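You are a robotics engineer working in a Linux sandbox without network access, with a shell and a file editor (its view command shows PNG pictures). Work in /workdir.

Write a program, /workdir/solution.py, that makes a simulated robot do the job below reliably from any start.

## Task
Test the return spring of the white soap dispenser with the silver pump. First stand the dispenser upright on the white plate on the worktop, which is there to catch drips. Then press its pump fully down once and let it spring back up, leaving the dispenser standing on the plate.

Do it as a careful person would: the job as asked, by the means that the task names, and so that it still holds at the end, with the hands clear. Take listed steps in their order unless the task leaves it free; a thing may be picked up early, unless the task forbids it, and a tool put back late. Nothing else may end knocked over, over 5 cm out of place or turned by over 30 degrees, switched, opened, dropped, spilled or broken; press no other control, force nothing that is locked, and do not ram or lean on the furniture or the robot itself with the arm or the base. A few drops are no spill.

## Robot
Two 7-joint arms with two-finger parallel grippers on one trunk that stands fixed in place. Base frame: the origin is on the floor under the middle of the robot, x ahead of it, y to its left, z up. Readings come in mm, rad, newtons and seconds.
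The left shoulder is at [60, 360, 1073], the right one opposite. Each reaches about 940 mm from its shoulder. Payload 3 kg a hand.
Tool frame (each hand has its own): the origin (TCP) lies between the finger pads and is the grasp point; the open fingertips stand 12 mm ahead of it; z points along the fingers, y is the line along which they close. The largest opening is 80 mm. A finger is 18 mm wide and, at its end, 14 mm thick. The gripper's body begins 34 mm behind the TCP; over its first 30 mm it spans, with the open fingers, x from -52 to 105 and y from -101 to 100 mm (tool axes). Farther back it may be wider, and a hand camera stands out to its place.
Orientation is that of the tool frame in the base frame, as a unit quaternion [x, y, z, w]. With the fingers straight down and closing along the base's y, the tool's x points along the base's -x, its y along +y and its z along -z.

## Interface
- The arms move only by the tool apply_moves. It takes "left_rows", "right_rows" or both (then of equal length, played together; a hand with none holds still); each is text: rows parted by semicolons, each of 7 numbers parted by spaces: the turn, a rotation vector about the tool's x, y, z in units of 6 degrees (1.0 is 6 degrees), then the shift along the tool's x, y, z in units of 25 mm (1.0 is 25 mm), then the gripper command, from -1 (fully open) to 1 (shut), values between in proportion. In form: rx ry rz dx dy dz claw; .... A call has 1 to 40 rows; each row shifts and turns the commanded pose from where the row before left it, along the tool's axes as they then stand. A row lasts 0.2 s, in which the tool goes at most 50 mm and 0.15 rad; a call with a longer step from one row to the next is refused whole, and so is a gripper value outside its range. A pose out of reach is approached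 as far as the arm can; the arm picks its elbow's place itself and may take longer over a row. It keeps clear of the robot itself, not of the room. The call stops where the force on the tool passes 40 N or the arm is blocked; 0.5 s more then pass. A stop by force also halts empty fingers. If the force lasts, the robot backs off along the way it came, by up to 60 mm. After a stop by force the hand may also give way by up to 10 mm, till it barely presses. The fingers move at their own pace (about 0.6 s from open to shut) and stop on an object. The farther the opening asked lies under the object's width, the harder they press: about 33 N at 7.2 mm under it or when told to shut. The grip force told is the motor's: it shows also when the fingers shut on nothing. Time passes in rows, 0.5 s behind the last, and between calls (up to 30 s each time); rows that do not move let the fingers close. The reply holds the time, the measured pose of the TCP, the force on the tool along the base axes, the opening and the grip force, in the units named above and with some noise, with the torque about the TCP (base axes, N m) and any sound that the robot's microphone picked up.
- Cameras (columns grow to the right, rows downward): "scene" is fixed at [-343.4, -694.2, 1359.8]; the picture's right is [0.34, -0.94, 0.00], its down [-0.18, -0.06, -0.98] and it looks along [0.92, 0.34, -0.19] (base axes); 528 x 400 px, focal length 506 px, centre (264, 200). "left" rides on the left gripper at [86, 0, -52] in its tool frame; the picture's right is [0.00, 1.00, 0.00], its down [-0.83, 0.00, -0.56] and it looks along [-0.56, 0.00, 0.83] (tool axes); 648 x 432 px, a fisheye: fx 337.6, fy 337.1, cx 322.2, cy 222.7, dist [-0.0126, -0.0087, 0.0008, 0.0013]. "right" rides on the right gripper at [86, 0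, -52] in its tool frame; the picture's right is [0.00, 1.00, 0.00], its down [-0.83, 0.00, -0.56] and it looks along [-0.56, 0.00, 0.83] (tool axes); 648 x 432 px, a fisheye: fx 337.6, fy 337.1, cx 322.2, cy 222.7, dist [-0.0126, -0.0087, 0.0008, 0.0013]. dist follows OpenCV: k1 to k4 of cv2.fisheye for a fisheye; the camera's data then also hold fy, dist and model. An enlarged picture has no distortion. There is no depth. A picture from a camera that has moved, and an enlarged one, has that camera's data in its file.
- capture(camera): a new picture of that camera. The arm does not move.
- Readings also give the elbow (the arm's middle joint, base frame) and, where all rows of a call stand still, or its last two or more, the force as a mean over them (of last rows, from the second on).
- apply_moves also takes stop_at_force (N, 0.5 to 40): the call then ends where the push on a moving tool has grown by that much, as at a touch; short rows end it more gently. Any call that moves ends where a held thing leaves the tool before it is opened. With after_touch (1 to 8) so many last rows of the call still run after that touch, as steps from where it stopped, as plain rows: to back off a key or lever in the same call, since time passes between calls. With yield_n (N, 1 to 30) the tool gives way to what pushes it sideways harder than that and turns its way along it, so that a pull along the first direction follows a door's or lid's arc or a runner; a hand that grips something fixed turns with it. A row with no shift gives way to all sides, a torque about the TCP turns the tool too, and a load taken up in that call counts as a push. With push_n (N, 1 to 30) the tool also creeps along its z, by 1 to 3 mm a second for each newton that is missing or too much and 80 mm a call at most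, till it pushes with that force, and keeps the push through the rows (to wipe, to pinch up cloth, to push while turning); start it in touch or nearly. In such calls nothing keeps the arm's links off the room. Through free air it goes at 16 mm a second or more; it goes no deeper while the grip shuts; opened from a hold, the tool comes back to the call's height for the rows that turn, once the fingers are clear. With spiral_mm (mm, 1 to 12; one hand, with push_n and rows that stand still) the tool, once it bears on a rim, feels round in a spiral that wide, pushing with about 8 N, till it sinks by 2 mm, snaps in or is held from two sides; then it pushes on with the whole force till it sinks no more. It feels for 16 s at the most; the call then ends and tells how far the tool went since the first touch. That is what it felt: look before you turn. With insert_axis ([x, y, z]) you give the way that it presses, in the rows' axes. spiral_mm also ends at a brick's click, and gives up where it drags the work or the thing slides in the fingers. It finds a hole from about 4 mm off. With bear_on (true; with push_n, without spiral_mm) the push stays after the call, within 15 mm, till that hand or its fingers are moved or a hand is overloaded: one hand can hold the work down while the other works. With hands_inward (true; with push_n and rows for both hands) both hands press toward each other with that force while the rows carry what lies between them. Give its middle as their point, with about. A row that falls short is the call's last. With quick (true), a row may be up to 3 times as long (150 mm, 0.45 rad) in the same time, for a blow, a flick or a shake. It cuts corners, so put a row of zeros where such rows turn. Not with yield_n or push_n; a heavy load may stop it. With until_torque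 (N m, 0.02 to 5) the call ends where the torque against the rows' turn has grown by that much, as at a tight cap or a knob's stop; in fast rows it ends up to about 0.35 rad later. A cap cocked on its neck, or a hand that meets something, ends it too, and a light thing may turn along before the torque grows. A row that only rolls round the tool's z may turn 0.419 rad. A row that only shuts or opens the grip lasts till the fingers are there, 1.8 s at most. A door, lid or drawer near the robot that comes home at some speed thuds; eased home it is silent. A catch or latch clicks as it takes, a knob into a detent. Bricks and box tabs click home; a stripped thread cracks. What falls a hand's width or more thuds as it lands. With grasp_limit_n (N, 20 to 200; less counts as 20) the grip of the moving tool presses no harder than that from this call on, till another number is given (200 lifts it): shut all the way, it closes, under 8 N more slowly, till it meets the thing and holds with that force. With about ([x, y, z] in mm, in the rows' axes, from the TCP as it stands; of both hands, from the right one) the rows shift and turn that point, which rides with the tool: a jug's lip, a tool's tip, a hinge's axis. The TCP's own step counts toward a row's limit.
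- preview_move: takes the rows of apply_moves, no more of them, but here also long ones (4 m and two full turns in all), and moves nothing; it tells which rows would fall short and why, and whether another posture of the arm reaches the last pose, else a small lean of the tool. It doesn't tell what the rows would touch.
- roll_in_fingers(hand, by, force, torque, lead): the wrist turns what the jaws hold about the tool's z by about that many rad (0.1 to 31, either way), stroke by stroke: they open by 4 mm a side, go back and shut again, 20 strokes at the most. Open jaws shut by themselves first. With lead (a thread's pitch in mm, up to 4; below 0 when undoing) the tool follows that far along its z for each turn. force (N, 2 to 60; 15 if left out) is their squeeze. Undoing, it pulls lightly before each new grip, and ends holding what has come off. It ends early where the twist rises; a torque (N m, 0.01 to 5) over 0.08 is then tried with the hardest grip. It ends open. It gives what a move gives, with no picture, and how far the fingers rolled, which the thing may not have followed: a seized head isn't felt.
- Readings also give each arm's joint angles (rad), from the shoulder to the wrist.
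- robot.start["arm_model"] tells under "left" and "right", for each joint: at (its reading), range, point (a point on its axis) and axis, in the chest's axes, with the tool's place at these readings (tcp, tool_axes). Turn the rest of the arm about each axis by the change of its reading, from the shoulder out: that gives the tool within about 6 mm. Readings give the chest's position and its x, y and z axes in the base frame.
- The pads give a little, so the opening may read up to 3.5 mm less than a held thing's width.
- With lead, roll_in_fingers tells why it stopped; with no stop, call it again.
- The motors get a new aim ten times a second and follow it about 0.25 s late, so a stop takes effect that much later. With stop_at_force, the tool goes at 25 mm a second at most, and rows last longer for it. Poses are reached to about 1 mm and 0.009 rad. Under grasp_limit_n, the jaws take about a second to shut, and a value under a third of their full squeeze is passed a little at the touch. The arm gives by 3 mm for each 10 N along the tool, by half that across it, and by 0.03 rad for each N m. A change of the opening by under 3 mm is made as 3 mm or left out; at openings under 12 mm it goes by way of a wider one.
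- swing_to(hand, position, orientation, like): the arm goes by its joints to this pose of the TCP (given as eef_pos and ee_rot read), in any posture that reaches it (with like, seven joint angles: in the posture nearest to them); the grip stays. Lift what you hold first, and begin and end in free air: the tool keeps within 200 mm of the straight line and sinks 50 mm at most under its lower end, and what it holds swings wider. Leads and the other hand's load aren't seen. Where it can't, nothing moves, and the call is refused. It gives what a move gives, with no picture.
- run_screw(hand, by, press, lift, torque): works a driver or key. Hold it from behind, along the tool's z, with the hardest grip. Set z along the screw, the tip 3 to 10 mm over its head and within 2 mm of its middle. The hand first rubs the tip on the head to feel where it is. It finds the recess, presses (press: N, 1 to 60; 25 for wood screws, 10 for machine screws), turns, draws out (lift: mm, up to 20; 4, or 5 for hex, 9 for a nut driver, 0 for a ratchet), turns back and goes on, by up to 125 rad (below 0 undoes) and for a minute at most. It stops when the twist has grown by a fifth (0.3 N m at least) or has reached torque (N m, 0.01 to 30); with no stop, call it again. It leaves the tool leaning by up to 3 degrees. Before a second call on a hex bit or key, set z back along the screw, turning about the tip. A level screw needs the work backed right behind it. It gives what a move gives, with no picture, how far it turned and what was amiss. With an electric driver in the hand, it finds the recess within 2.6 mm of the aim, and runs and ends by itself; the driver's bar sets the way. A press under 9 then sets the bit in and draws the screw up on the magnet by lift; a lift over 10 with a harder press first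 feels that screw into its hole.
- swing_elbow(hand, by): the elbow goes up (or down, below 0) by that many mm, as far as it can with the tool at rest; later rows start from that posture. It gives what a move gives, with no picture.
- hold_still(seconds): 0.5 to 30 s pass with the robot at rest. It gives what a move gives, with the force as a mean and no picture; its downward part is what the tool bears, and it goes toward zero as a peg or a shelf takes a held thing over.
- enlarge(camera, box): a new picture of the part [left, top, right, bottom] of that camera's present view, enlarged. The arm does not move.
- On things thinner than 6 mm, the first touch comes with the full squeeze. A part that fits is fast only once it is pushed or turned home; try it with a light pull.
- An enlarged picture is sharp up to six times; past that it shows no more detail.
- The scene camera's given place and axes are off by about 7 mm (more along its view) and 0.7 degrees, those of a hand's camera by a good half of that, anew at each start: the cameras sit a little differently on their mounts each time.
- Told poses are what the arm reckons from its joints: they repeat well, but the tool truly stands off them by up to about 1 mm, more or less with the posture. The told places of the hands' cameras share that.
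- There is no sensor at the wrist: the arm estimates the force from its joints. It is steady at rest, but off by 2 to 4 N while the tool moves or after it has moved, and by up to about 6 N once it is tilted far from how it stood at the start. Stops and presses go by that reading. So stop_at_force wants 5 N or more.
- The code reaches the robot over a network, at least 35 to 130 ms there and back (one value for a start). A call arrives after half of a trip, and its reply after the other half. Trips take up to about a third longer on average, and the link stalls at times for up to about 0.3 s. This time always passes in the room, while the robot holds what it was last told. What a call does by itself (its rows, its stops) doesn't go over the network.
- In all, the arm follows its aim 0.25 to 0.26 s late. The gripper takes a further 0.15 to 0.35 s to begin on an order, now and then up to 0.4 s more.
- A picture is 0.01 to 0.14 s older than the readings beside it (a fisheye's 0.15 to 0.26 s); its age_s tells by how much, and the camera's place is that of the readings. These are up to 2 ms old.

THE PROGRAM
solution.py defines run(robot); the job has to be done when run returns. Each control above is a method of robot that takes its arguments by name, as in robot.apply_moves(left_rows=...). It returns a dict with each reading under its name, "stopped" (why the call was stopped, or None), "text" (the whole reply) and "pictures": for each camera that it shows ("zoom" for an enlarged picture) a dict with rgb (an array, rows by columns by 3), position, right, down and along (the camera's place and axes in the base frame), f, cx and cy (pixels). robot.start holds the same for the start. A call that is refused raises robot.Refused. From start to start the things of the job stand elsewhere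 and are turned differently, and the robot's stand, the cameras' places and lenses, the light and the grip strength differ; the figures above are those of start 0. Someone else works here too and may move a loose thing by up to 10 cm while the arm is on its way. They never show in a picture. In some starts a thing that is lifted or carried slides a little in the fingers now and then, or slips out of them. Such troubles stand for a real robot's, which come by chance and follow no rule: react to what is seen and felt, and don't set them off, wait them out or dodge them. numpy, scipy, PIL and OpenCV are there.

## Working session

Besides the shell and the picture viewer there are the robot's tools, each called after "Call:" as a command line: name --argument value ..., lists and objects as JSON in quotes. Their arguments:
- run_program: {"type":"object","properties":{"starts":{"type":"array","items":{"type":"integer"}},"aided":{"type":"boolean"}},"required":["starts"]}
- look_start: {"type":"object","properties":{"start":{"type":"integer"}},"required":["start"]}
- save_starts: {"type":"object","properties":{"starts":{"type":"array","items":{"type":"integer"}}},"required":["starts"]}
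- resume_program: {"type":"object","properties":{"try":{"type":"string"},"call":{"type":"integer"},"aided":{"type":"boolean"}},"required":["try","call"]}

Start 0 reads:
time: 0.0
left_eef_pos: [484.5, -23.7, 1274.9]
left_ee_rot: [0.0, 1.0, -0.001, 0.001]
left_contact_force: [0.0, 0.0, 0.0]
left_wrist_torque: [0.0, 0.0, 0.0]
left_finger_gap: 79.9
left_finger_force: 0.1
left_joint angles: [0.688, 0.068, 0.049, 1.459, -0.003, 1.613, 0.737]
left_elbow: [138.1, 291.0, 1382.9]
right_eef_pos: [309.1, -421.5, 1307.8]
right_ee_rot: [0.0, 1.0, 0.002, 0.0]
right_contact_force: [0.0, 0.0, 0.0]
right_wrist_torque: [0.0, 0.0, 0.0]
right_finger_gap: 79.9
right_finger_force: 0.1
right_joint angles: [-0.026, -0.864, -0.108, 2.182, -0.08, 1.819, -0.117]
right_elbow: [-127.1, -364.1, 1341.0]
chest position: [0.1, 0.0, 1073.0]
chest axes: [[1.0, -0.0002, 0.0], [0.0002, 1.0, 0.0], [0.0, 0.0, 1.0]]
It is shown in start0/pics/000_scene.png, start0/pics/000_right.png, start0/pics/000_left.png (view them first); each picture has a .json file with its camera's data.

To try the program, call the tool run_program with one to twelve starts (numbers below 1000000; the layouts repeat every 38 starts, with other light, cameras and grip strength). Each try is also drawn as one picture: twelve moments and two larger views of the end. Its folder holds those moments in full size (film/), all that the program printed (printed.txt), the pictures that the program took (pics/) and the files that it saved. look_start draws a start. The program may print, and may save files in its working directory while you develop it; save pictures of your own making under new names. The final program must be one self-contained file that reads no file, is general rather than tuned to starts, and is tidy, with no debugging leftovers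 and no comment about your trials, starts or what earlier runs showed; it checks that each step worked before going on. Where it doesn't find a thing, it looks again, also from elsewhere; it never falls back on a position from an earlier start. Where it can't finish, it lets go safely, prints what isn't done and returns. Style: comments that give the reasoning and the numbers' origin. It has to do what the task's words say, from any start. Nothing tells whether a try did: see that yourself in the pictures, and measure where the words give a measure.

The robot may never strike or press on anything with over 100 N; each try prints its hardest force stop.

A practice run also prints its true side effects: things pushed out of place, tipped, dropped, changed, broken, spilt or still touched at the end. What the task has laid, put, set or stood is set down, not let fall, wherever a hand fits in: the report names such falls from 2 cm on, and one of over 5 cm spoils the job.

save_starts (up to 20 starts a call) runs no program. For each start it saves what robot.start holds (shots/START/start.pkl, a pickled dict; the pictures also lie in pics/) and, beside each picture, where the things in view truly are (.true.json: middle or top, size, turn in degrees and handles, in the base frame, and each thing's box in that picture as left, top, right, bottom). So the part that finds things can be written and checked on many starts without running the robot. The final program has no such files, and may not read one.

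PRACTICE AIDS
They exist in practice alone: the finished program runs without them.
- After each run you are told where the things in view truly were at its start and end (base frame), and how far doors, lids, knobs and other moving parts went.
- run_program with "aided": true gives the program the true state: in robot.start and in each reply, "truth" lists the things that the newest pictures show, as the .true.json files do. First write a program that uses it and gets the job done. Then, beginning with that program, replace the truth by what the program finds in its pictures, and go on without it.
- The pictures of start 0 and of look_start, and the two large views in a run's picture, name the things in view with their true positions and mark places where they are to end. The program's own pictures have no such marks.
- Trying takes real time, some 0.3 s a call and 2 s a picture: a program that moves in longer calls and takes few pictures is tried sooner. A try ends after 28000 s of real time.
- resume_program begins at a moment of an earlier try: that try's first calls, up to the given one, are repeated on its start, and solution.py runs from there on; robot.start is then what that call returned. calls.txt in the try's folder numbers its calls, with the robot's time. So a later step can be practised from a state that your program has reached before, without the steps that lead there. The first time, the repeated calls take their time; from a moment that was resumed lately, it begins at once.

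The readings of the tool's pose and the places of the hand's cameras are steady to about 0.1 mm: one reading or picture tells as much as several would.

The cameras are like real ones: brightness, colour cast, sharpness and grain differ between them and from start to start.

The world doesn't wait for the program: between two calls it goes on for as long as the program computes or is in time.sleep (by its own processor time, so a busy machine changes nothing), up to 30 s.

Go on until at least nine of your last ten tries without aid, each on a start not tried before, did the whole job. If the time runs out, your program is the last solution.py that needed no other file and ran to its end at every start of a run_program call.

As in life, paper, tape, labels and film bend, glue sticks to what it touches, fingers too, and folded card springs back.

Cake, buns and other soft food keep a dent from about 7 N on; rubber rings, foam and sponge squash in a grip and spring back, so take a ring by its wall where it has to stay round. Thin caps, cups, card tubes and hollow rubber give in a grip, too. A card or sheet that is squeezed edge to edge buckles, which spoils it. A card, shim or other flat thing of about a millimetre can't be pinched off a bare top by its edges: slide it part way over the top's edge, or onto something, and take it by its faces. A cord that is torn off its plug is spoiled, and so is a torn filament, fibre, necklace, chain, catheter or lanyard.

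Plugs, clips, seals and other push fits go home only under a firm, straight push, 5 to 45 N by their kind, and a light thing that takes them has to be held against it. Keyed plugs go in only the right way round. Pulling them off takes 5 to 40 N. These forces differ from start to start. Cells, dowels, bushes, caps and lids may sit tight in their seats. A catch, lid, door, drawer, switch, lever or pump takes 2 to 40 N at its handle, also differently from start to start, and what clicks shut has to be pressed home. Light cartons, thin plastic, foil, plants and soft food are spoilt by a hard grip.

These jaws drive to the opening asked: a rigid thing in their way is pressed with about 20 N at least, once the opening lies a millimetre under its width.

```bash
cd /workdir; ls -laR . | head -50; cat start0/pics/*.json
```

```text
.:
total 16
drwxr-xr-x  4 agent agent 4096 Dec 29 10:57 .
drwxr-xr-x 22 root  root  4096 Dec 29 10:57 ..
drwxr-xr-x  2 agent agent 4096 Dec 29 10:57 pics
drwxr-xr-x  3 agent agent 4096 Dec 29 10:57 start0

./pics:
total 8
drwxr-xr-x 2 agent agent 4096 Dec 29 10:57 .
drwxr-xr-x 4 agent agent 4096 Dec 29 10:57 ..

./start0:
total 12
drwxr-xr-x 3 agent agent 4096 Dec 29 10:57 .
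drwxr-xr-x 4 agent agent 4096 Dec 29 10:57 ..
drwxr-xr-x 2 agent agent 4096 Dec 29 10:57 pics

./start0/pics:
total 1028
drwxr-xr-x 2 agent agent   4096 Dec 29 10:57 .
drwxr-xr-x 3 agent agent   4096 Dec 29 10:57 ..
-rw-r--r-- 1 agent agent    271 Jan  1  1970 000_left.json
-rw-r--r-- 1 agent agent 358201 Jan  1  1970 000_left.png
-rw-r--r-- 1 agent agent    268 Jan  1  1970 000_right.json
-rw-r--r-- 1 agent agent 348790 Jan  1  1970 000_right.png
-rw-r--r-- 1 agent agent    198 Jan  1  1970 000_scene.json
-rw-r--r-- 1 agent agent 316766 Jan  1  1970 000_scene.png
{"position": [398.8, -24.4, 1326.5], "right": [0.0001, 1.0, -0.0014], "down": [0.8264, 0.0006, 0.5632], "along": [0.5632, -0.0012, -0.8264], "f": 337.6, "cx": 322.2, "cy": 222.7, "fy": 337.1, "dist": [-0.0126, -0.0087, 0.0008, 0.0013], "model": "fisheye", "age_s": 0.214}{"position": [222.8, -421.4, 1359.7], "right": [-0.0, 1.0, 0.003], "down": [0.8266, -0.0016, 0.5627], "along": [0.5627, 0.0025, -0.8266], "f": 337.6, "cx": 322.2, "cy": 222.7, "fy": 337.1, "dist": [-0.0126, -0.0087, 0.0008, 0.0013], "model": "fisheye", "age_s": 0.212}{"position": [-343.4, -694.2, 1359.8], "right": [0.3449, -0.9387, 0.0], "down": [-0.1757, -0.0645, -0.9823], "along": [0.9221, 0.3388, -0.1871], "f": 505.6, "cx": 264.0, "cy": 200.0, "age_s": 0.056}
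```

View /workdir/start0/pics/000_scene.png

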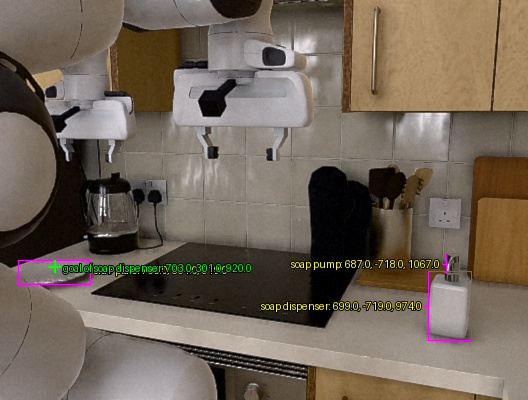

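View /workdir/start0/pics/000_right.png

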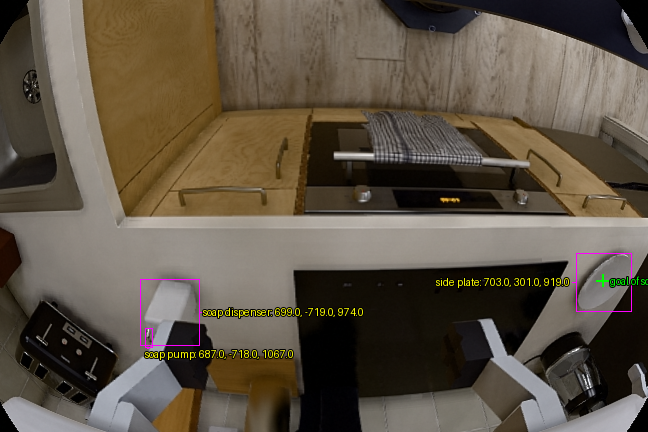

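View /workdir/start0/pics/000_left.png

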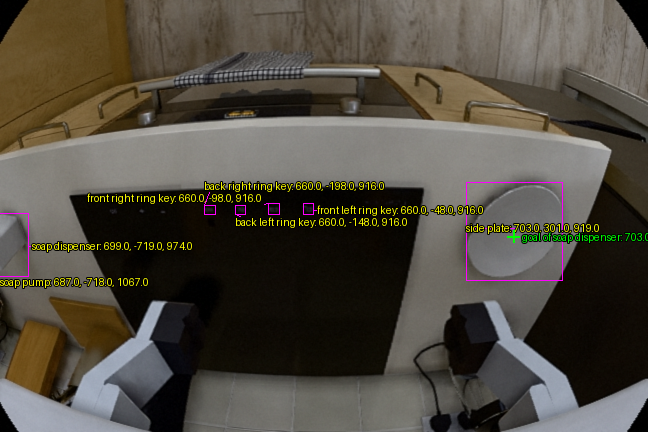

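Call:
save_starts --starts '[0,1,2,3,4,5,6,7,8,9,10,11,12,13,14,15,16,17,18,19]'

```text
shots/0: start.pkl, pics/000_scene.true.json, pics/000_right.true.json, pics/000_left.true.json
shots/1: start.pkl, pics/000_scene.true.json, pics/000_right.true.json, pics/000_left.true.json
shots/2: start.pkl, pics/000_scene.true.json, pics/000_right.true.json, pics/000_left.true.json
shots/3: start.pkl, pics/000_scene.true.json, pics/000_right.true.json, pics/000_left.true.json
shots/4: start.pkl, pics/000_scene.true.json, pics/000_right.true.json, pics/000_left.true.json
shots/5: start.pkl, pics/000_scene.true.json, pics/000_right.true.json, pics/000_left.true.json
shots/6: start.pkl, pics/000_scene.true.json, pics/000_right.true.json, pics/000_left.true.json
shots/7: start.pkl, pics/000_scene.true.json, pics/000_right.true.json, pics/000_left.true.json
shots/8: start.pkl, pics/000_scene.true.json, pics/000_right.true.json, pics/000_left.true.json
shots/9: start.pkl, pics/000_scene.true.json, pics/000_right.true.json, pics/000_left.true.json
shots/10: start.pkl, pics/000_scene.true.json, pics/000_right.true.json, pics/000_left.true.json
shots/11: start.pkl, pics/000_scene.true.json, pics/000_right.true.json, pics/000_left.true.json
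shots/12: start.pkl, pics/000_scene.true.json, pics/000_right.true.json, pics/000_left.true.json
shots/13: start.pkl, pics/000_scene.true.json, pics/000_right.true.json, pics/000_left.true.json
shots/14: start.pkl, pics/000_scene.true.json, pics/000_right.true.json, pics/000_left.true.json
shots/15: start.pkl, pics/000_scene.true.json, pics/000_right.true.json, pics/000_left.true.json
shots/16: start.pkl, pics/000_scene.true.json, pics/000_right.true.json, pics/000_left.true.json
shots/17: start.pkl, pics/000_scene.true.json, pics/000_right.true.json, pics/000_left.true.json
shots/18: start.pkl, pics/000_scene.true.json, pics/000_right.true.json, pics/000_left.true.json
shots/19: start.pkl, pics/000_scene.true.json, pics/000_right.true.json, pics/000_left.true.json
```

```bash
cd /workdir; nproc; free -g; python3 -c "import numpy,scipy,cv2,PIL,sys;print(sys.version,numpy.__version__,scipy.__version__,cv2.__version__,PIL.__version__)"; pip list 2>/dev/null
```

```text
2
               total        used        free      shared  buff/cache   available
Mem:               3           0           3           0           0           3
Swap:              0           0           0
3.13.15 (main, Aug  5 2026, 12:25:43) [GCC 15.3.0] 2.3.5 1.16.1 4.12.0 12.3.0
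```

Call:
save_starts --starts '[20,21,22,23,24,25,26,27]'

```text
shots/20: start.pkl, pics/000_scene.true.json, pics/000_right.true.json, pics/000_left.true.json
shots/21: start.pkl, pics/000_scene.true.json, pics/000_right.true.json, pics/000_left.true.json
shots/22: start.pkl, pics/000_scene.true.json, pics/000_right.true.json, pics/000_left.true.json
shots/23: start.pkl, pics/000_scene.true.json, pics/000_right.true.json, pics/000_left.true.json
shots/24: start.pkl, pics/000_scene.true.json, pics/000_right.true.json, pics/000_left.true.json
shots/25: start.pkl, pics/000_scene.true.json, pics/000_right.true.json, pics/000_left.true.json
shots/26: start.pkl, pics/000_scene.true.json, pics/000_right.true.json, pics/000_left.true.json
shots/27: start.pkl, pics/000_scene.true.json, pics/000_right.true.json, pics/000_left.true.json
```

```bash
cd /workdir; ls shots/0 shots/0/pics; cat shots/0/pics/*.true.json; python3 -c "
import pickle
s=pickle.load(open('shots/0/start.pkl','rb'))
for k,v in s.items():
    if k=='pictures':
        for c,p in v.items(): print(c,{a:(b if a!='rgb' else b.shape) for a,b in p.items()})
    else: print(k,repr(v))
"
```

```text
shots/0:
pics
start.pkl

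shots/0/pics:
000_left.json
000_left.png
000_left.true.json
000_right.json
000_right.png
000_right.true.json
000_scene.json
000_scene.png
000_scene.true.json
{"time_s": 0.0, "things": [{"name": "soap dispenser", "centre": [699.0, -719.0, 974.0], "size": [72.0, 72.0, 128.0], "yaw": -97.0, "tilt": 0, "foot_top_z": [910.0, 1038.0], "box": [-26, 213, 28, 276]}, {"name": "side plate", "centre": [703.0, 301.0, 919.0], "size": [193.0, 183.0, 19.0], "yaw": 10.0, "tilt": 0, "foot_top_z": [910.0, 929.0], "box": [466, 182, 562, 280]}, {"name": "soap pump", "centre": [687.0, -718.0, 1067.0], "handles": [[699.0, -719.0, 1076.0]], "moves": "slides", "axis": [0.0, 0.0, -1.0], "now": -0.0, "shut_open": [0.0, 13.0], "box": [-39, 244, -15, 281]}, {"name": "front left ring key", "centre": [660.0, -48.0, 916.0], "handles": [[660.0, -48.0, 917.0]], "moves": "slides", "axis": [0.0, 0.0, -1.0], "now": -0.0, "shut_open": [0.0, 2.0], "box": [303, 203, 313, 214]}, {"name": "front right ring key", "centre": [660.0, -98.0, 916.0], "handles": [[660.0, -98.0, 917.0]], "moves": "slides", "axis": [0.0, 0.0, -1.0], "now": -0.0, "shut_open": [0.0, 2.0], "box": [268, 203, 279, 214]}, {"name": "back left ring key", "centre": [660.0, -148.0, 916.0], "handles": [[660.0, -148.0, 917.0]], "moves": "slides", "axis": [0.0, 0.0, -1.0], "now": -0.0, "shut_open": [0.0, 2.0], "box": [235, 205, 245, 214]}, {"name": "back right ring key", "centre": [660.0, -198.0, 916.0], "handles": [[660.0, -198.0, 917.0]], "moves": "slides", "axis": [0.0, 0.0, -1.0], "now": -0.0, "shut_open": [0.0, 2.0], "box": [204, 205, 215, 214]}]}{"time_s": 0.0, "things": [{"name": "soap dispenser", "centre": [699.0, -719.0, 974.0], "size": [72.0, 72.0, 128.0], "yaw": -97.0, "tilt": 0, "foot_top_z": [910.0, 1038.0], "box": [140, 279, 199, 345]},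 {"name": "side plate", "centre": [703.0, 301.0, 919.0], "size": [193.0, 183.0, 19.0], "yaw": 10.0, "tilt": 0, "foot_top_z": [910.0, 929.0], "box": [576, 253, 631, 311]}, {"name": "soap pump", "centre": [687.0, -718.0, 1067.0], "handles": [[699.0, -719.0, 1076.0]], "moves": "slides", "axis": [0.0, 0.0, -1.0], "now": -0.0, "shut_open": [0.0, 13.0], "box": [145, 328, 152, 347]}, {"name": "front left ring key", "centre": [660.0, -48.0, 916.0], "handles": [[660.0, -48.0, 917.0]], "moves": "slides", "axis": [0.0, 0.0, -1.0], "now": -0.0, "shut_open": [0.0, 2.0]}, {"name": "front right ring key", "centre": [660.0, -98.0, 916.0], "handles": [[660.0, -98.0, 917.0]], "moves": "slides", "axis": [0.0, 0.0, -1.0], "now": -0.0, "shut_open": [0.0, 2.0]}, {"name": "back left ring key", "centre": [660.0, -148.0, 916.0], "handles": [[660.0, -148.0, 917.0]], "moves": "slides", "axis": [0.0, 0.0, -1.0], "now": -0.0, "shut_open": [0.0, 2.0]}, {"name": "back right ring key", "centre": [660.0, -198.0, 916.0], "handles": [[660.0, -198.0, 917.0]], "moves": "slides", "axis": [0.0, 0.0, -1.0], "now": -0.0, "shut_open": [0.0, 2.0]}]}{"time_s": 0.0, "things": [{"name": "soap dispenser", "centre": [699.0, -719.0, 974.0], "size": [72.0, 72.0, 128.0], "yaw": -97.0, "tilt": 0, "foot_top_z": [910.0, 1038.0], "box": [428, 271, 471, 340]}, {"name": "side plate", "centre": [703.0, 301.0, 919.0], "size": [193.0, 183.0, 19.0], "yaw": 10.0, "tilt": 0, "foot_top_z": [910.0, 929.0], "box": [18, 260, 90, 284]}, {"name": "soap pump", "centre": [687.0, -718.0, 1067.0], "handles": [[699.0, -719.0, 1076.0]], "moves": "slides", "axis": [0.0, 0.0, -1.0], "now": -0.0, "shut_open": [0.0, 13.0], "box": [446, 253, 459, 273]}, {"name": "front left ring key", "centre": [660.0, -48.0, 916.0], "handles": [[660.0, -48.0, 917.0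]], "moves": "slides", "axis": [0.0, 0.0, -1.0], "now": -0.0, "shut_open": [0.0, 2.0]}, {"name": "front right ring key", "centre": [660.0, -98.0, 916.0], "handles": [[660.0, -98.0, 917.0]], "moves": "slides", "axis": [0.0, 0.0, -1.0], "now": -0.0, "shut_open": [0.0, 2.0]}, {"name": "back left ring key", "centre": [660.0, -148.0, 916.0], "handles": [[660.0, -148.0, 917.0]], "moves": "slides", "axis": [0.0, 0.0, -1.0], "now": -0.0, "shut_open": [0.0, 2.0]}, {"name": "back right ring key", "centre": [660.0, -198.0, 916.0], "handles": [[660.0, -198.0, 917.0]], "moves": "slides", "axis": [0.0, 0.0, -1.0], "now": -0.0, "shut_open": [0.0, 2.0]}]}stopped None
text 'time: 0.0\nleft_eef_pos: [484.5, -23.7, 1274.9]\nleft_ee_rot: [0.0, 1.0, -0.001, 0.001]\nleft_contact_force: [0.0, 0.0, 0.0]\nleft_wrist_torque: [0.0, 0.0, 0.0]\nleft_finger_gap: 79.9\nleft_finger_force: 0.1\nleft_joint angles: [0.688, 0.068, 0.049, 1.459, -0.003, 1.613, 0.737]\nleft_elbow: [138.1, 291.0, 1382.9]\nright_eef_pos: [309.1, -421.5, 1307.8]\nright_ee_rot: [0.0, 1.0, 0.002, 0.0]\nright_contact_force: [0.0, 0.0, 0.0]\nright_wrist_torque: [0.0, 0.0, 0.0]\nright_finger_gap: 79.9\nright_finger_force: 0.1\nright_joint angles: [-0.026, -0.864, -0.108, 2.182, -0.08, 1.819, -0.117]\nright_elbow: [-127.1, -364.1, 1341.0]\nchest position: [0.1, 0.0, 1073.0]\nchest axes: [[1.0, -0.0002, 0.0], [0.0002, 1.0, 0.0], [0.0, 0.0, 1.0]]'
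time 0.0
left_eef_pos [484.5, -23.7, 1274.9]
left_ee_rot [0.0, 1.0, -0.001, 0.001]
left_contact_force [0.0, 0.0, 0.0]
left_wrist_torque [0.0, 0.0, 0.0]
left_finger_gap 79.9
left_finger_force 0.1
left_joint angles [0.688, 0.068, 0.049, 1.459, -0.003, 1.613, 0.737]
left_elbow [138.1, 291.0, 1382.9]
right_eef_pos [309.1, -421.5, 1307.8]
right_ee_rot [0.0, 1.0, 0.002, 0.0]
right_contact_force [0.0, 0.0, 0.0]
right_wrist_torque [0.0, 0.0, 0.0]
right_finger_gap 79.9
right_finger_force 0.1
right_joint angles [-0.026, -0.864, -0.108, 2.182, -0.08, 1.819, -0.117]
right_elbow [-127.1, -364.1, 1341.0]
chest position [0.1, 0.0, 1073.0]
chest axes [[1.0, -0.0002, 0.0], [0.0002, 1.0, 0.0], [0.0, 0.0, 1.0]]
scene {'position': array([-343.4, -694.2, 1359.8]), 'right': array([ 0.3449, -0.9387,  0.    ]), 'down': array([-0.1757, -0.0645, -0.9823]), 'along': array([ 0.9221,  0.3388, -0.1871]), 'f': 505.6, 'cx': 264.0, 'cy': 200.0, 'age_s': 0.056, 'rgb': (400, 528, 3)}
right {'position': array([ 222.8, -421.4, 1359.7]), 'right': array([-0.   ,  1.   ,  0.003]), 'down': array([ 0.8266, -0.0016,  0.5627]), 'along': array([ 0.5627,  0.0025, -0.8266]), 'f': 337.6, 'cx': 322.2, 'cy': 222.7, 'fy': 337.1, 'dist': array([-0.0126, -0.0087,  0.0008,  0.0013]), 'model': 'fisheye', 'age_s': 0.212, 'rgb': (432, 648, 3)}
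left {'position': array([ 398.8,  -24.4, 1326.5]), 'right': array([ 1.0e-04,  1.0e+00, -1.4e-03]), 'down': array([8.264e-01, 6.000e-04, 5.632e-01]), 'along': array([ 0.5632, -0.0012, -0.8264]), 'f': 337.6, 'cx': 322.2, 'cy': 222.7, 'fy': 337.1, 'dist': array([-0.0126, -0.0087,  0.0008,  0.0013]), 'model': 'fisheye', 'age_s': 0.214, 'rgb': (432, 648, 3)}
arm_model {'left': {'at': [0.68749, 0.06877, 0.04957, 1.45857, -0.00314, 1.61286, 0.73688], 'range': [[-2.86234, 2.86234], [-1.72788, 1.72788], [-2.86234, 2.86234], [0.10472, 3.03687], [-2.86234, 2.86234], [-0.57596, 3.12414], [-3.64774, 2.07694]], 'point': [[60.0, 360.0, 0.0], [60.0, 360.0, 0.0], [76.8, 346.2, 315.3], [137.7, 290.9, 309.6], [419.4, 35.8, 408.8], [419.4, 35.8, 408.8], [484.6, -23.5, 301.9]], 'axis': [[0.0, 0.0, -1.0], [0.6346, 0.7728, 0.0], [-0.0531, 0.0436, -0.9976], [0.672, 0.7405, -0.0034], [-0.7399, 0.6713, -0.0436], [0.6719, 0.7406, -0.0003], [-0.001, 0.0013, 1.0]], 'slides': [False, False, False, False, False, False, False], 'tcp': [484.7, -23.6, 201.9], 'tool_axes': [[-1.0, 0.0, -0.001], [0.0, 1.0, -0.0013], [0.001, -0.0013, -1.0]]}, 'right': {'at': [-0.02688, -0.86324, -0.10734, 2.18201, -0.08116, 1.81916, -0.11711], 'range': [[-2.86234, 2.86234], [-1.72788, 1.72788], [-2.86234, 2.86234], [0.10472, 3.03687], [-2.86234, 2.86234], [-0.57596, 3.12414], [-3.64774, 2.07694]], 'point': [[60.0, -360.0, 0.0], [60.0, -360.0, 0.0], [-180.0, -353.5, 205.4], [-127.0, -363.8, 267.7], [221.8, -412.0, 441.8], [221.8, -412.0, 441.8], [309.2, -422.0, 334.8]], 'axis': [[0.0, 0.0, 1.0], [0.027, 0.9996, 0.0], [-0.7596, 0.0205, 0.65], [0.0965, 0.992, 0.0815], [0.9626, -0.1138, 0.2457], [0.1166, 0.9932, 0.003], [0.0002, 0.003, -1.0]], 'slides': [False, False, False, False, False, False, False], 'tcp': [309.2, -421.7, 234.8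], 'tool_axes': [[-1.0, -0.0003, -0.0002], [-0.0003, 1.0, 0.003], [0.0002, 0.003, -1.0]]}}
```

```bash
cd /workdir; cat > summ.py <<'E'
import pickle,json,glob,os,sys
import numpy as np
from PIL import Image
for s in sorted(int(x) for x in os.listdir('shots')):
    st=pickle.load(open(f'shots/{s}/start.pkl','rb'))
    T={};seen={}
    for c in('scene','left','right'):
        for t in json.load(open(f'shots/{s}/pics/000_{c}.true.json'))['things']:
            T[t['name']]=t; seen.setdefault(t['name'],'');seen[t['name']]+=c[0]
    d=T.get('soap dispenser',{});p=T.get('side plate',{});u=T.get('soap pump',{});k=T.get('front left ring key',{})
    print(s,'D',d.get('centre'),d.get('size'),d.get('yaw'),d.get('tilt'),seen.get('soap dispenser'),'| U',u.get('centre'),u.get('handles'),u.get('shut_open'),'| P',p.get('centre'),p.get('size'),p.get('yaw'),seen.get('side plate'),'| K',k.get('centre'),[n for n in T if 'key' not in n and n not in('soap dispenser','side plate','soap pump')])
    print('     L',st['left_eef_pos'],'R',st['right_eef_pos'],st['pictures']['scene']['position'],st['pictures']['scene']['along'],st['chest position'])
E
python3 summ.py
python3 -c "
from PIL import Image
for k in range(0,28,12):
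    im=Image.new('RGB',(528*4,400*3))
    for i in range(12):
        if k+i<28: im.paste(Image.open(f'shots/{k+i}/pics/000_scene.png'),(528*(i%4),400*(i//4)))
    im.save(f'pics/m{k}.png')
"
```

```text
0 D [699.0, -719.0, 974.0] [72.0, 72.0, 128.0] -97.0 0 slr | U [687.0, -718.0, 1067.0] [[699.0, -719.0, 1076.0]] [0.0, 13.0] | P [703.0, 301.0, 919.0] [193.0, 183.0, 19.0] 10.0 slr | K [660.0, -48.0, 916.0] []
     L [484.5, -23.7, 1274.9] R [309.1, -421.5, 1307.8] [-343.4 -694.2 1359.8] [ 0.9221  0.3388 -0.1871] [0.1, 0.0, 1073.0]
1 D [665.0, -604.0, 974.0] [72.0, 72.0, 128.0] -9.0 0 slr | U [663.0, -616.0, 1067.0] [[665.0, -604.0, 1076.0]] [0.0, 13.0] | P [537.0, 362.0, 919.0] [193.0, 183.0, 19.0] 171.0 slr | K [560.0, 2.0, 916.0] []
     L [484.9, 4.8, 1273.7] R [489.9, -453.1, 1325.5] [-425.4 -402.8 1498.1] [ 0.897   0.3097 -0.3155] [-0.0, -0.0, 1073.1]
2 D [767.0, 47.0, 974.0] [72.0, 72.0, 128.0] 73.0 0 slr | U [779.0, 44.0, 1067.0] [[767.0, 47.0, 1076.0]] [0.0, 13.0] | P [206.0, 774.0, 919.0] [193.0, 183.0, 19.0] 45.0 slr | K [465.0, 468.0, 916.0] []
     L [404.3, 468.6, 1323.1] R [482.5, 49.7, 1299.0] [ 862.7 -519.9 1312. ] [-0.3414  0.9152 -0.2139] [-0.3, -0.0, 1073.0]
3 D [795.0, 2.0, 974.0] [72.0, 72.0, 128.0] 153.0 0 slr | U [801.0, 13.0, 1067.0] [[795.0, 2.0, 1076.0]] [0.0, 13.0] | P [288.0, 716.0, 919.0] [193.0, 183.0, 19.0] -127.0 slr | K [465.0, 397.0, 916.0] []
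     L [416.0, 450.9, 1300.4] R [482.8, -48.6, 1287.4] [ 525.6 -649.5 1328.3] [ 0.0454  0.9753 -0.2161] [0.1, 0.2, 1073.0]
4 D [743.0, -764.0, 974.0] [72.0, 72.0, 128.0] -14.0 0 slr | U [740.0, -776.0, 1067.0] [[743.0, -764.0, 1076.0]] [0.0, 13.0] | P [712.0, 224.0, 919.0] [193.0, 183.0, 19.0] 147.0 slr | K None []
     L [334.4, -27.8, 1366.9] R [358.2, -403.7, 1303.2] [-266.3 -751.7 1506.2] [ 0.8752  0.3512 -0.3328] [-0.1, 0.1, 1072.9]
5 D [834.0, -65.0, 974.0] [72.0, 72.0, 128.0] 100.0 0 slr | U [846.0, -63.0, 1067.0] [[834.0, -65.0, 1076.0]] [0.0, 13.0] | P [166.0, 701.0, 919.0] [193.0, 183.0, 19.0] -36.0 slr | K [465.0, 397.0, 916.0] []
     L [412.4, 374.7, 1350.1] R [408.4, -37.5, 1348.6] [ 290.4 -741.6 1426.6] [ 0.2906  0.9106 -0.2937] [-0.0, 0.1, 1072.9]
6 D [676.0, -730.0, 974.0] [72.0, 72.0, 128.0] 100.0 0 slr | U [688.0, -728.0, 1067.0] [[676.0, -730.0, 1076.0]] [0.0, 13.0] | P [643.0, 329.0, 919.0] [193.0, 183.0, 19.0] 43.0 slr | K [610.0, -48.0, 916.0] []
     L [479.4, -73.9, 1260.3] R [440.3, -461.6, 1311.3] [-194.8 -878.2 1394.2] [ 0.7744  0.5761 -0.2616] [-0.1, 0.2, 1073.0]
7 D [738.0, -678.0, 974.0] [72.0, 72.0, 128.0] 30.0 0 slr | U [744.0, -688.0, 1067.0] [[738.0, -678.0, 1076.0]] [0.0, 13.0] | P [666.0, 350.0, 919.0] [193.0, 183.0, 19.0] -39.0 slr | K None []
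     L [408.0, -48.1, 1338.0] R [353.8, -444.7, 1259.2] [ 454.8  -68.8 2231.6] [ 0.1462 -0.0594 -0.9875] [-0.0, -0.0, 1073.0]
8 D [724.0, -661.0, 974.0] [72.0, 72.0, 128.0] 28.0 0 slr | U [730.0, -672.0, 1067.0] [[724.0, -661.0, 1076.0]] [0.0, 13.0] | P [673.0, 207.0, 919.0] [193.0, 183.0, 19.0] 168.0 slr | K [610.0, -48.0, 916.0] []
     L [404.2, -73.7, 1293.7] R [390.2, -395.4, 1359.5] [   6.5 -911.6 1533.2] [ 0.6422  0.6293 -0.4376] [-0.0, -0.1, 1072.8]
9 D [886.0, 46.0, 974.0] [72.0, 72.0, 128.0] 80.0 0 slr | U [898.0, 44.0, 1067.0] [[886.0, 46.0, 1076.0]] [0.0, 13.0] | P [313.0, 614.0, 919.0] [193.0, 183.0, 19.0] -166.0 slr | K [465.0, 397.0, 916.0] []
     L [446.1, 347.5, 1292.0] R [408.7, -37.4, 1340.0] [ 130.4 -633.8 1341.5] [ 0.3933  0.9019 -0.1787] [-0.1, -0.1, 1072.9]
10 D [904.0, 158.0, 974.0] [72.0, 72.0, 128.0] 39.0 0 slr | U [912.0, 148.0, 1067.0] [[904.0, 158.0, 1076.0]] [0.0, 13.0] | P [170.0, 729.0, 919.0] [193.0, 183.0, 19.0] -44.0 slr | K [465.0, 397.0, 916.0] ['kettle lid', 'tea cupboard door']
     L [378.1, 544.2, 1322.2] R [406.2, 58.8, 1340.3] [ 450.2 -597.5 1504. ] [ 0.0771  0.923  -0.377 ] [0.1, 0.1, 1073.0]
11 D [859.0, -81.0, 974.0] [72.0, 72.0, 128.0] 66.0 0 slr | U [870.0, -86.0, 1067.0] [[859.0, -81.0, 1076.0]] [0.0, 13.0] | P [142.0, 698.0, 919.0] [193.0, 183.0, 19.0] 88.0 slr | K None []
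     L [390.1, 288.7, 1364.6] R [475.7, -95.1, 1339.1] [ 329.6 -736.7 1541.1] [ 0.2489  0.8748 -0.4155] [0.2, -0.1, 1073.0]
12 D [908.0, 100.0, 974.0] [72.0, 72.0, 128.0] 81.0 0 slr | U [920.0, 98.0, 1067.0] [[908.0, 100.0, 1076.0]] [0.0, 13.0] | P [262.0, 747.0, 919.0] [193.0, 183.0, 19.0] 67.0 slr | K [501.0, 433.0, 916.0] []
     L [379.6, 372.0, 1316.9] R [408.0, 48.7, 1346.4] [ 518.8 -594.6 1537.2] [ 0.0674  0.8958 -0.4394] [-0.0, 0.0, 1073.0]
13 D [612.0, -488.0, 974.0] [72.0, 72.0, 128.0] -118.0 0 slr | U [601.0, -482.0, 1067.0] [[612.0, -488.0, 1076.0]] [0.0, 13.0] | P [634.0, 456.0, 919.0] [193.0, 183.0, 19.0] 88.0 slr | K [560.0, 2.0, 916.0] ['turner', 'slotted spoon', 'wooden spoon', 'spice cupboard door', 'left grease filter']
     L [484.1, 29.9, 1316.8] R [563.1, -386.1, 1332.1] [-297.6 -530.8 1373.7] [ 0.851   0.4691 -0.2359] [0.1, -0.0, 1073.0]
14 D [784.0, -620.0, 974.0] [72.0, 72.0, 128.0] -69.0 0 slr | U [773.0, -624.0, 1067.0] [[784.0, -620.0, 1076.0]] [0.0, 13.0] | P [663.0, 225.0, 919.0] [193.0, 183.0, 19.0] 174.0 slr | K None []
     L [407.5, -47.0, 1322.9] R [440.6, -422.9, 1258.2] [ -77.6 -826.5 1411.5] [ 0.748   0.603  -0.2772] [-0.1, 0.0, 1073.1]
15 D [687.0, -721.0, 974.0] [72.0, 72.0, 128.0] -130.0 0 slr | U [678.0, -714.0, 1067.0] [[687.0, -721.0, 1076.0]] [0.0, 13.0] | P [632.0, 269.0, 919.0] [193.0, 183.0, 19.0] -31.0 slr | K [660.0, -48.0, 916.0] []
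     L [484.6, -25.7, 1291.5] R [301.9, -455.3, 1280.8] [-295.  -754.3 1525.4] [ 0.8273  0.4277 -0.3641] [0.1, 0.0, 1073.0]
16 D [507.0, -621.0, 974.0] [72.0, 72.0, 128.0] -6.0 0 slr | U [506.0, -633.0, 1067.0] [[507.0, -621.0, 1076.0]] [0.0, 13.0] | P [516.0, 250.0, 919.0] [193.0, 183.0, 19.0] -174.0 slr | K [560.0, -48.0, 916.0] []
     L [410.3, -17.4, 1335.1] R [433.4, -517.9, 1279.6] [ -87.9 -937.6 1356.1] [ 0.6163  0.7438 -0.2587] [-0.2, -0.0, 1073.1]
17 D [784.0, -663.0, 974.0] [72.0, 72.0, 128.0] -164.0 0 slr | U [781.0, -652.0, 1067.0] [[784.0, -663.0, 1076.0]] [0.0, 13.0] | P [629.0, 143.0, 919.0] [193.0, 183.0, 19.0] -92.0 slr | K None []
     L [329.6, -64.5, 1321.9] R [333.8, -476.9, 1309.7] [ -95.9 -922.1 1374.9] [ 0.7394  0.6339 -0.2267] [0.2, -0.3, 1073.0]
18 D [617.0, -761.0, 974.0] [72.0, 72.0, 128.0] -116.0 0 slr | U [606.0, -756.0, 1067.0] [[617.0, -761.0, 1076.0]] [0.0, 13.0] | P [726.0, 325.0, 919.0] [193.0, 183.0, 19.0] 147.0 slr | K None []
     L [409.5, -29.2, 1313.1] R [335.8, -473.9, 1272.1] [-198.3 -922.4 1360.5] [ 0.7886  0.5693 -0.2324] [-0.1, -0.0, 1073.0]
19 D [693.0, -680.0, 974.0] [72.0, 72.0, 128.0] 70.0 0 slr | U [704.0, -684.0, 1067.0] [[693.0, -680.0, 1076.0]] [0.0, 13.0] | P [566.0, 179.0, 919.0] [193.0, 183.0, 19.0] 168.0 slr | K None []
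     L [330.4, -58.7, 1345.4] R [400.4, -522.2, 1361.5] [-112.4 -929.6 1429.7] [ 0.7019  0.6431 -0.3061] [-0.1, 0.2, 1072.9]
20 D [884.0, 62.0, 974.0] [72.0, 72.0, 128.0] 70.0 0 slr | U [895.0, 58.0, 1067.0] [[884.0, 62.0, 1076.0]] [0.0, 13.0] | P [269.0, 664.0, 919.0] [193.0, 183.0, 19.0] 58.0 slr | K [465.0, 397.0, 916.0] []
     L [412.6, 395.7, 1269.1] R [484.3, -29.1, 1315.4] [ 877.4 -588.6 1331.2] [-0.2612  0.9389 -0.224 ] [-0.1, -0.0, 1073.0]
21 D [664.0, -665.0, 974.0] [72.0, 72.0, 128.0] -107.0 0 slr | U [653.0, -661.0, 1067.0] [[664.0, -665.0, 1076.0]] [0.0, 13.0] | P [586.0, 316.0, 919.0] [193.0, 183.0, 19.0] -174.0 slr | K None []
     L [331.3, -58.6, 1321.7] R [364.0, -394.1, 1315.7] [-633.  -820.6 1568.2] [ 0.8349  0.4567 -0.3073] [-0.0, 0.1, 1073.0]
22 D [725.0, -491.0, 974.0] [72.0, 72.0, 128.0] 7.0 0 slr | U [726.0, -503.0, 1067.0] [[725.0, -491.0, 1076.0]] [0.0, 13.0] | P [669.0, 447.0, 919.0] [193.0, 183.0, 19.0] -164.0 slr | K [560.0, 2.0, 916.0] ['spice cupboard door', 'turner', 'slotted spoon', 'wooden spoon']
     L [558.8, 30.4, 1257.6] R [562.5, -416.7, 1356.3] [ 217.1 -928.6 1306.1] [ 0.4977  0.8463 -0.19  ] [-0.1, 0.0, 1072.9]
23 D [741.0, -661.0, 974.0] [72.0, 72.0, 128.0] -147.0 0 slr | U [734.0, -651.0, 1067.0] [[741.0, -661.0, 1076.0]] [0.0, 13.0] | P [658.0, 226.0, 919.0] [193.0, 183.0, 19.0] -138.0 slr | K None []
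     L [409.1, -31.4, 1346.2] R [369.4, -379.2, 1317.2] [  -9.  -961.3 1449.9] [ 0.6596  0.6719 -0.3368] [0.1, 0.0, 1072.9]
24 D [525.0, -611.0, 974.0] [72.0, 72.0, 128.0] -120.0 0 slr | U [515.0, -605.0, 1067.0] [[525.0, -611.0, 1076.0]] [0.0, 13.0] | P [660.0, 207.0, 919.0] [193.0, 183.0, 19.0] 49.0 slr | K [560.0, -98.0, 916.0] []
     L [481.8, -54.8, 1274.7] R [396.6, -508.1, 1286.1] [  185.2 -1061.6  1322.7] [ 0.434   0.8715 -0.2282] [0.1, 0.1, 1073.2]
25 D [639.0, -696.0, 974.0] [72.0, 72.0, 128.0] -90.0 0 slr | U [627.0, -696.0, 1067.0] [[639.0, -696.0, 1076.0]] [0.0, 13.0] | P [708.0, 373.0, 919.0] [193.0, 183.0, 19.0] 99.0 slr | K [610.0, -48.0, 916.0] []
     L [405.1, -66.5, 1267.3] R [403.2, -410.4, 1274.1] [ -73.2 -885.3 1511.6] [ 0.6779  0.5903 -0.4381] [-0.1, 0.0, 1073.0]
26 D [552.0, -665.0, 974.0] [72.0, 72.0, 128.0] 159.0 0 slr | U [556.0, -654.0, 1067.0] [[552.0, -665.0, 1076.0]] [0.0, 13.0] | P [615.0, 198.0, 919.0] [193.0, 183.0, 19.0] 161.0 slr | K None []
     L [331.0, -56.1, 1355.6] R [446.1, -520.2, 1295.3] [   25.4 -1026.3  1307.2] [ 0.5991  0.7766 -0.1949] [0.0, 0.1, 1073.0]
27 D [576.0, -526.0, 974.0] [72.0, 72.0, 128.0] 142.0 0 slr | U [583.0, -517.0, 1067.0] [[576.0, -526.0, 1076.0]] [0.0, 13.0] | P [553.0, 298.0, 919.0] [193.0, 183.0, 19.0] -173.0 slr | K None []
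     L [334.6, -25.0, 1351.0] R [350.1, -382.4, 1286.5] [ -58.9 -815.6 1503.5] [ 0.6048  0.671  -0.429 ] [-0.1, 0.1, 1072.9]
```

View /workdir/pics/m0.png

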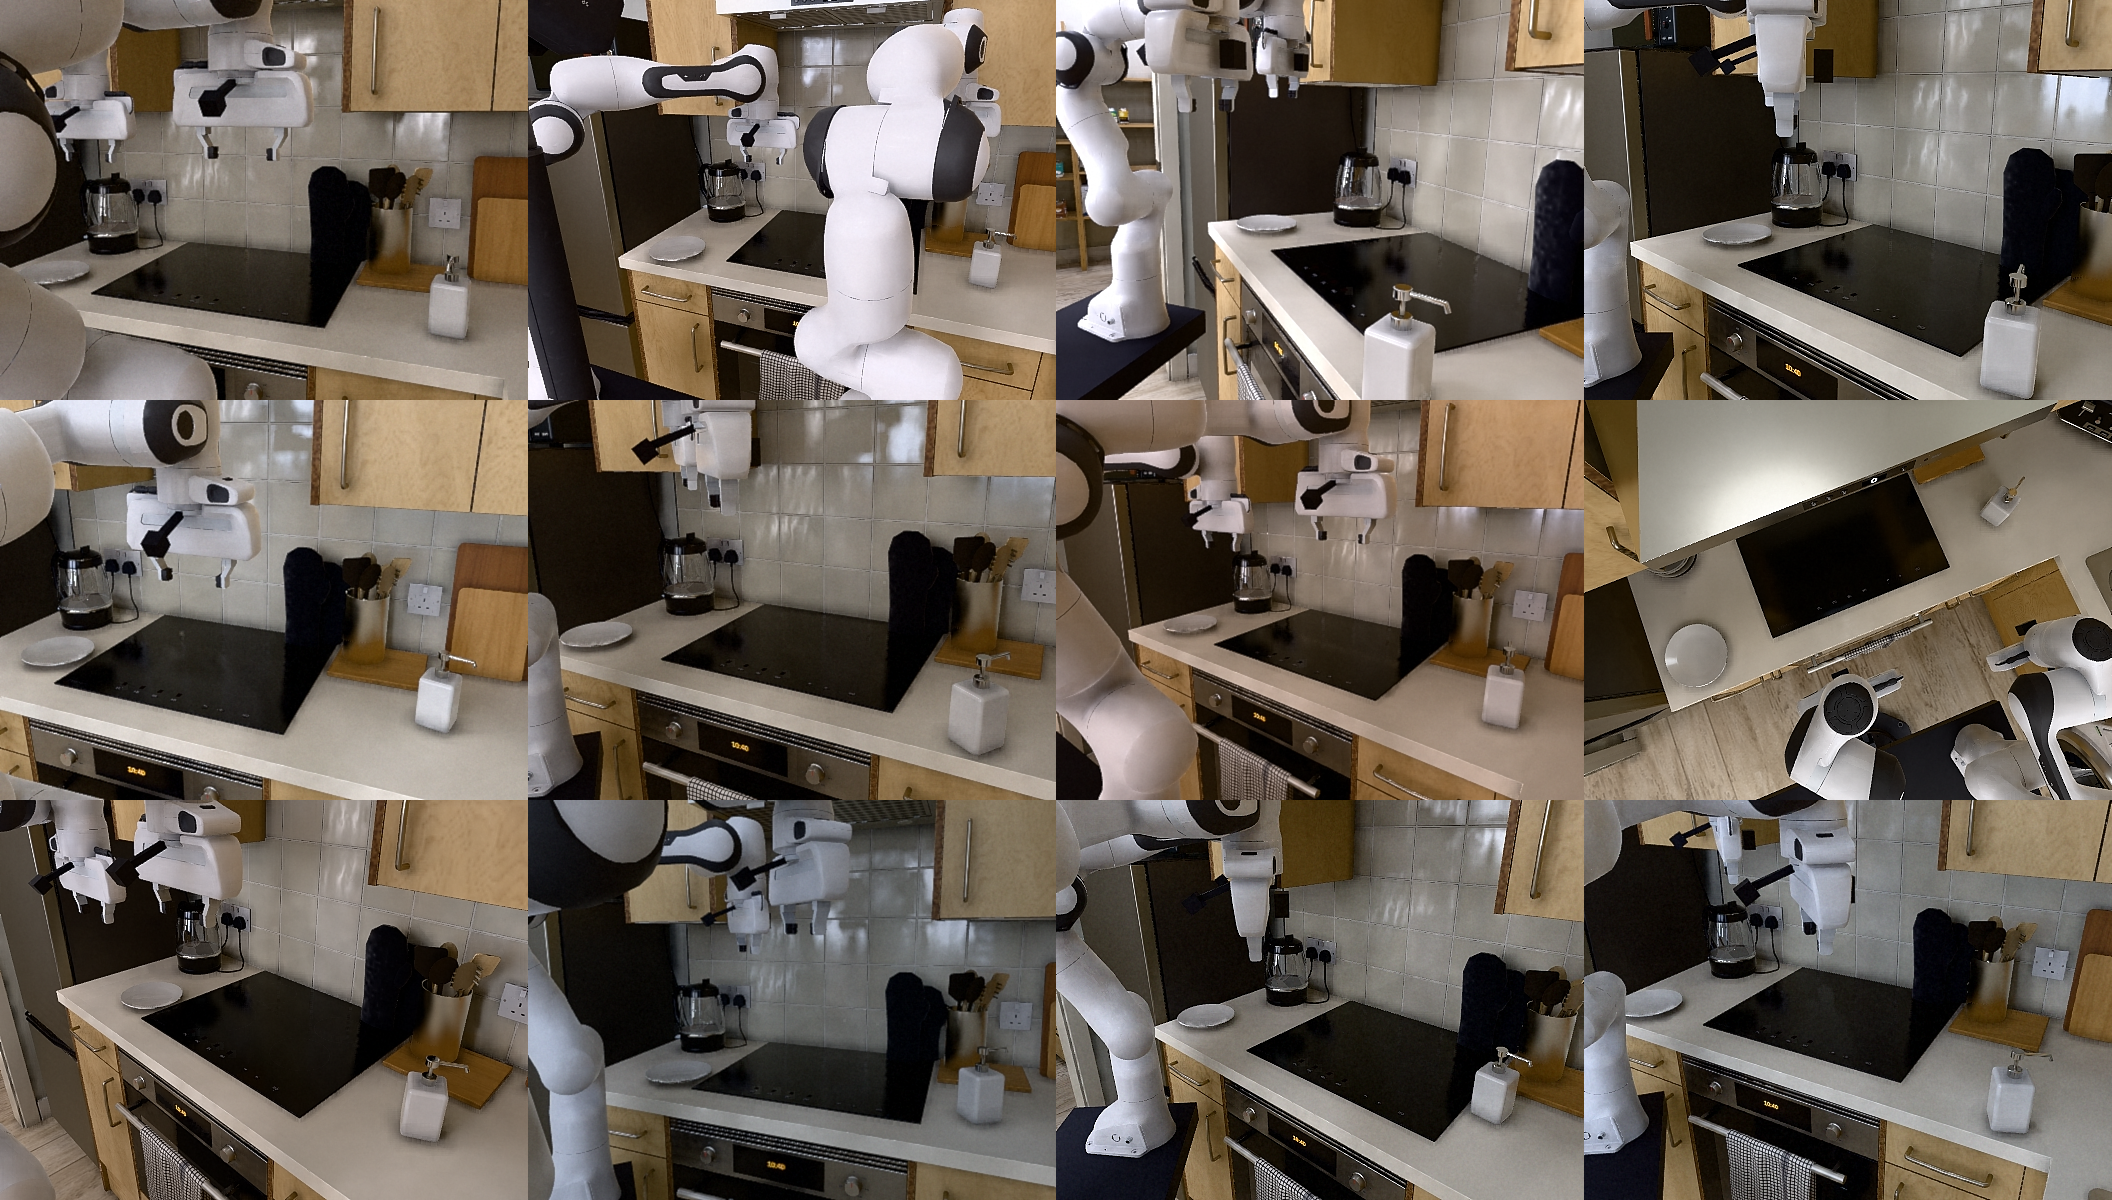

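```bash
cd /workdir; python3 -c "
from PIL import Image
for c in ('left','right'):
    im=Image.new('RGB',(648*3,432*3))
    for i,s in enumerate([1,2,3,4,9,10,13,16,24]):
        im.paste(Image.open(f'shots/{s}/pics/000_{c}.png'),(648*(i%3),432*(i//3)))
    im.save(f'pics/m_{c}.png')
"
```

```text
(no output)
```

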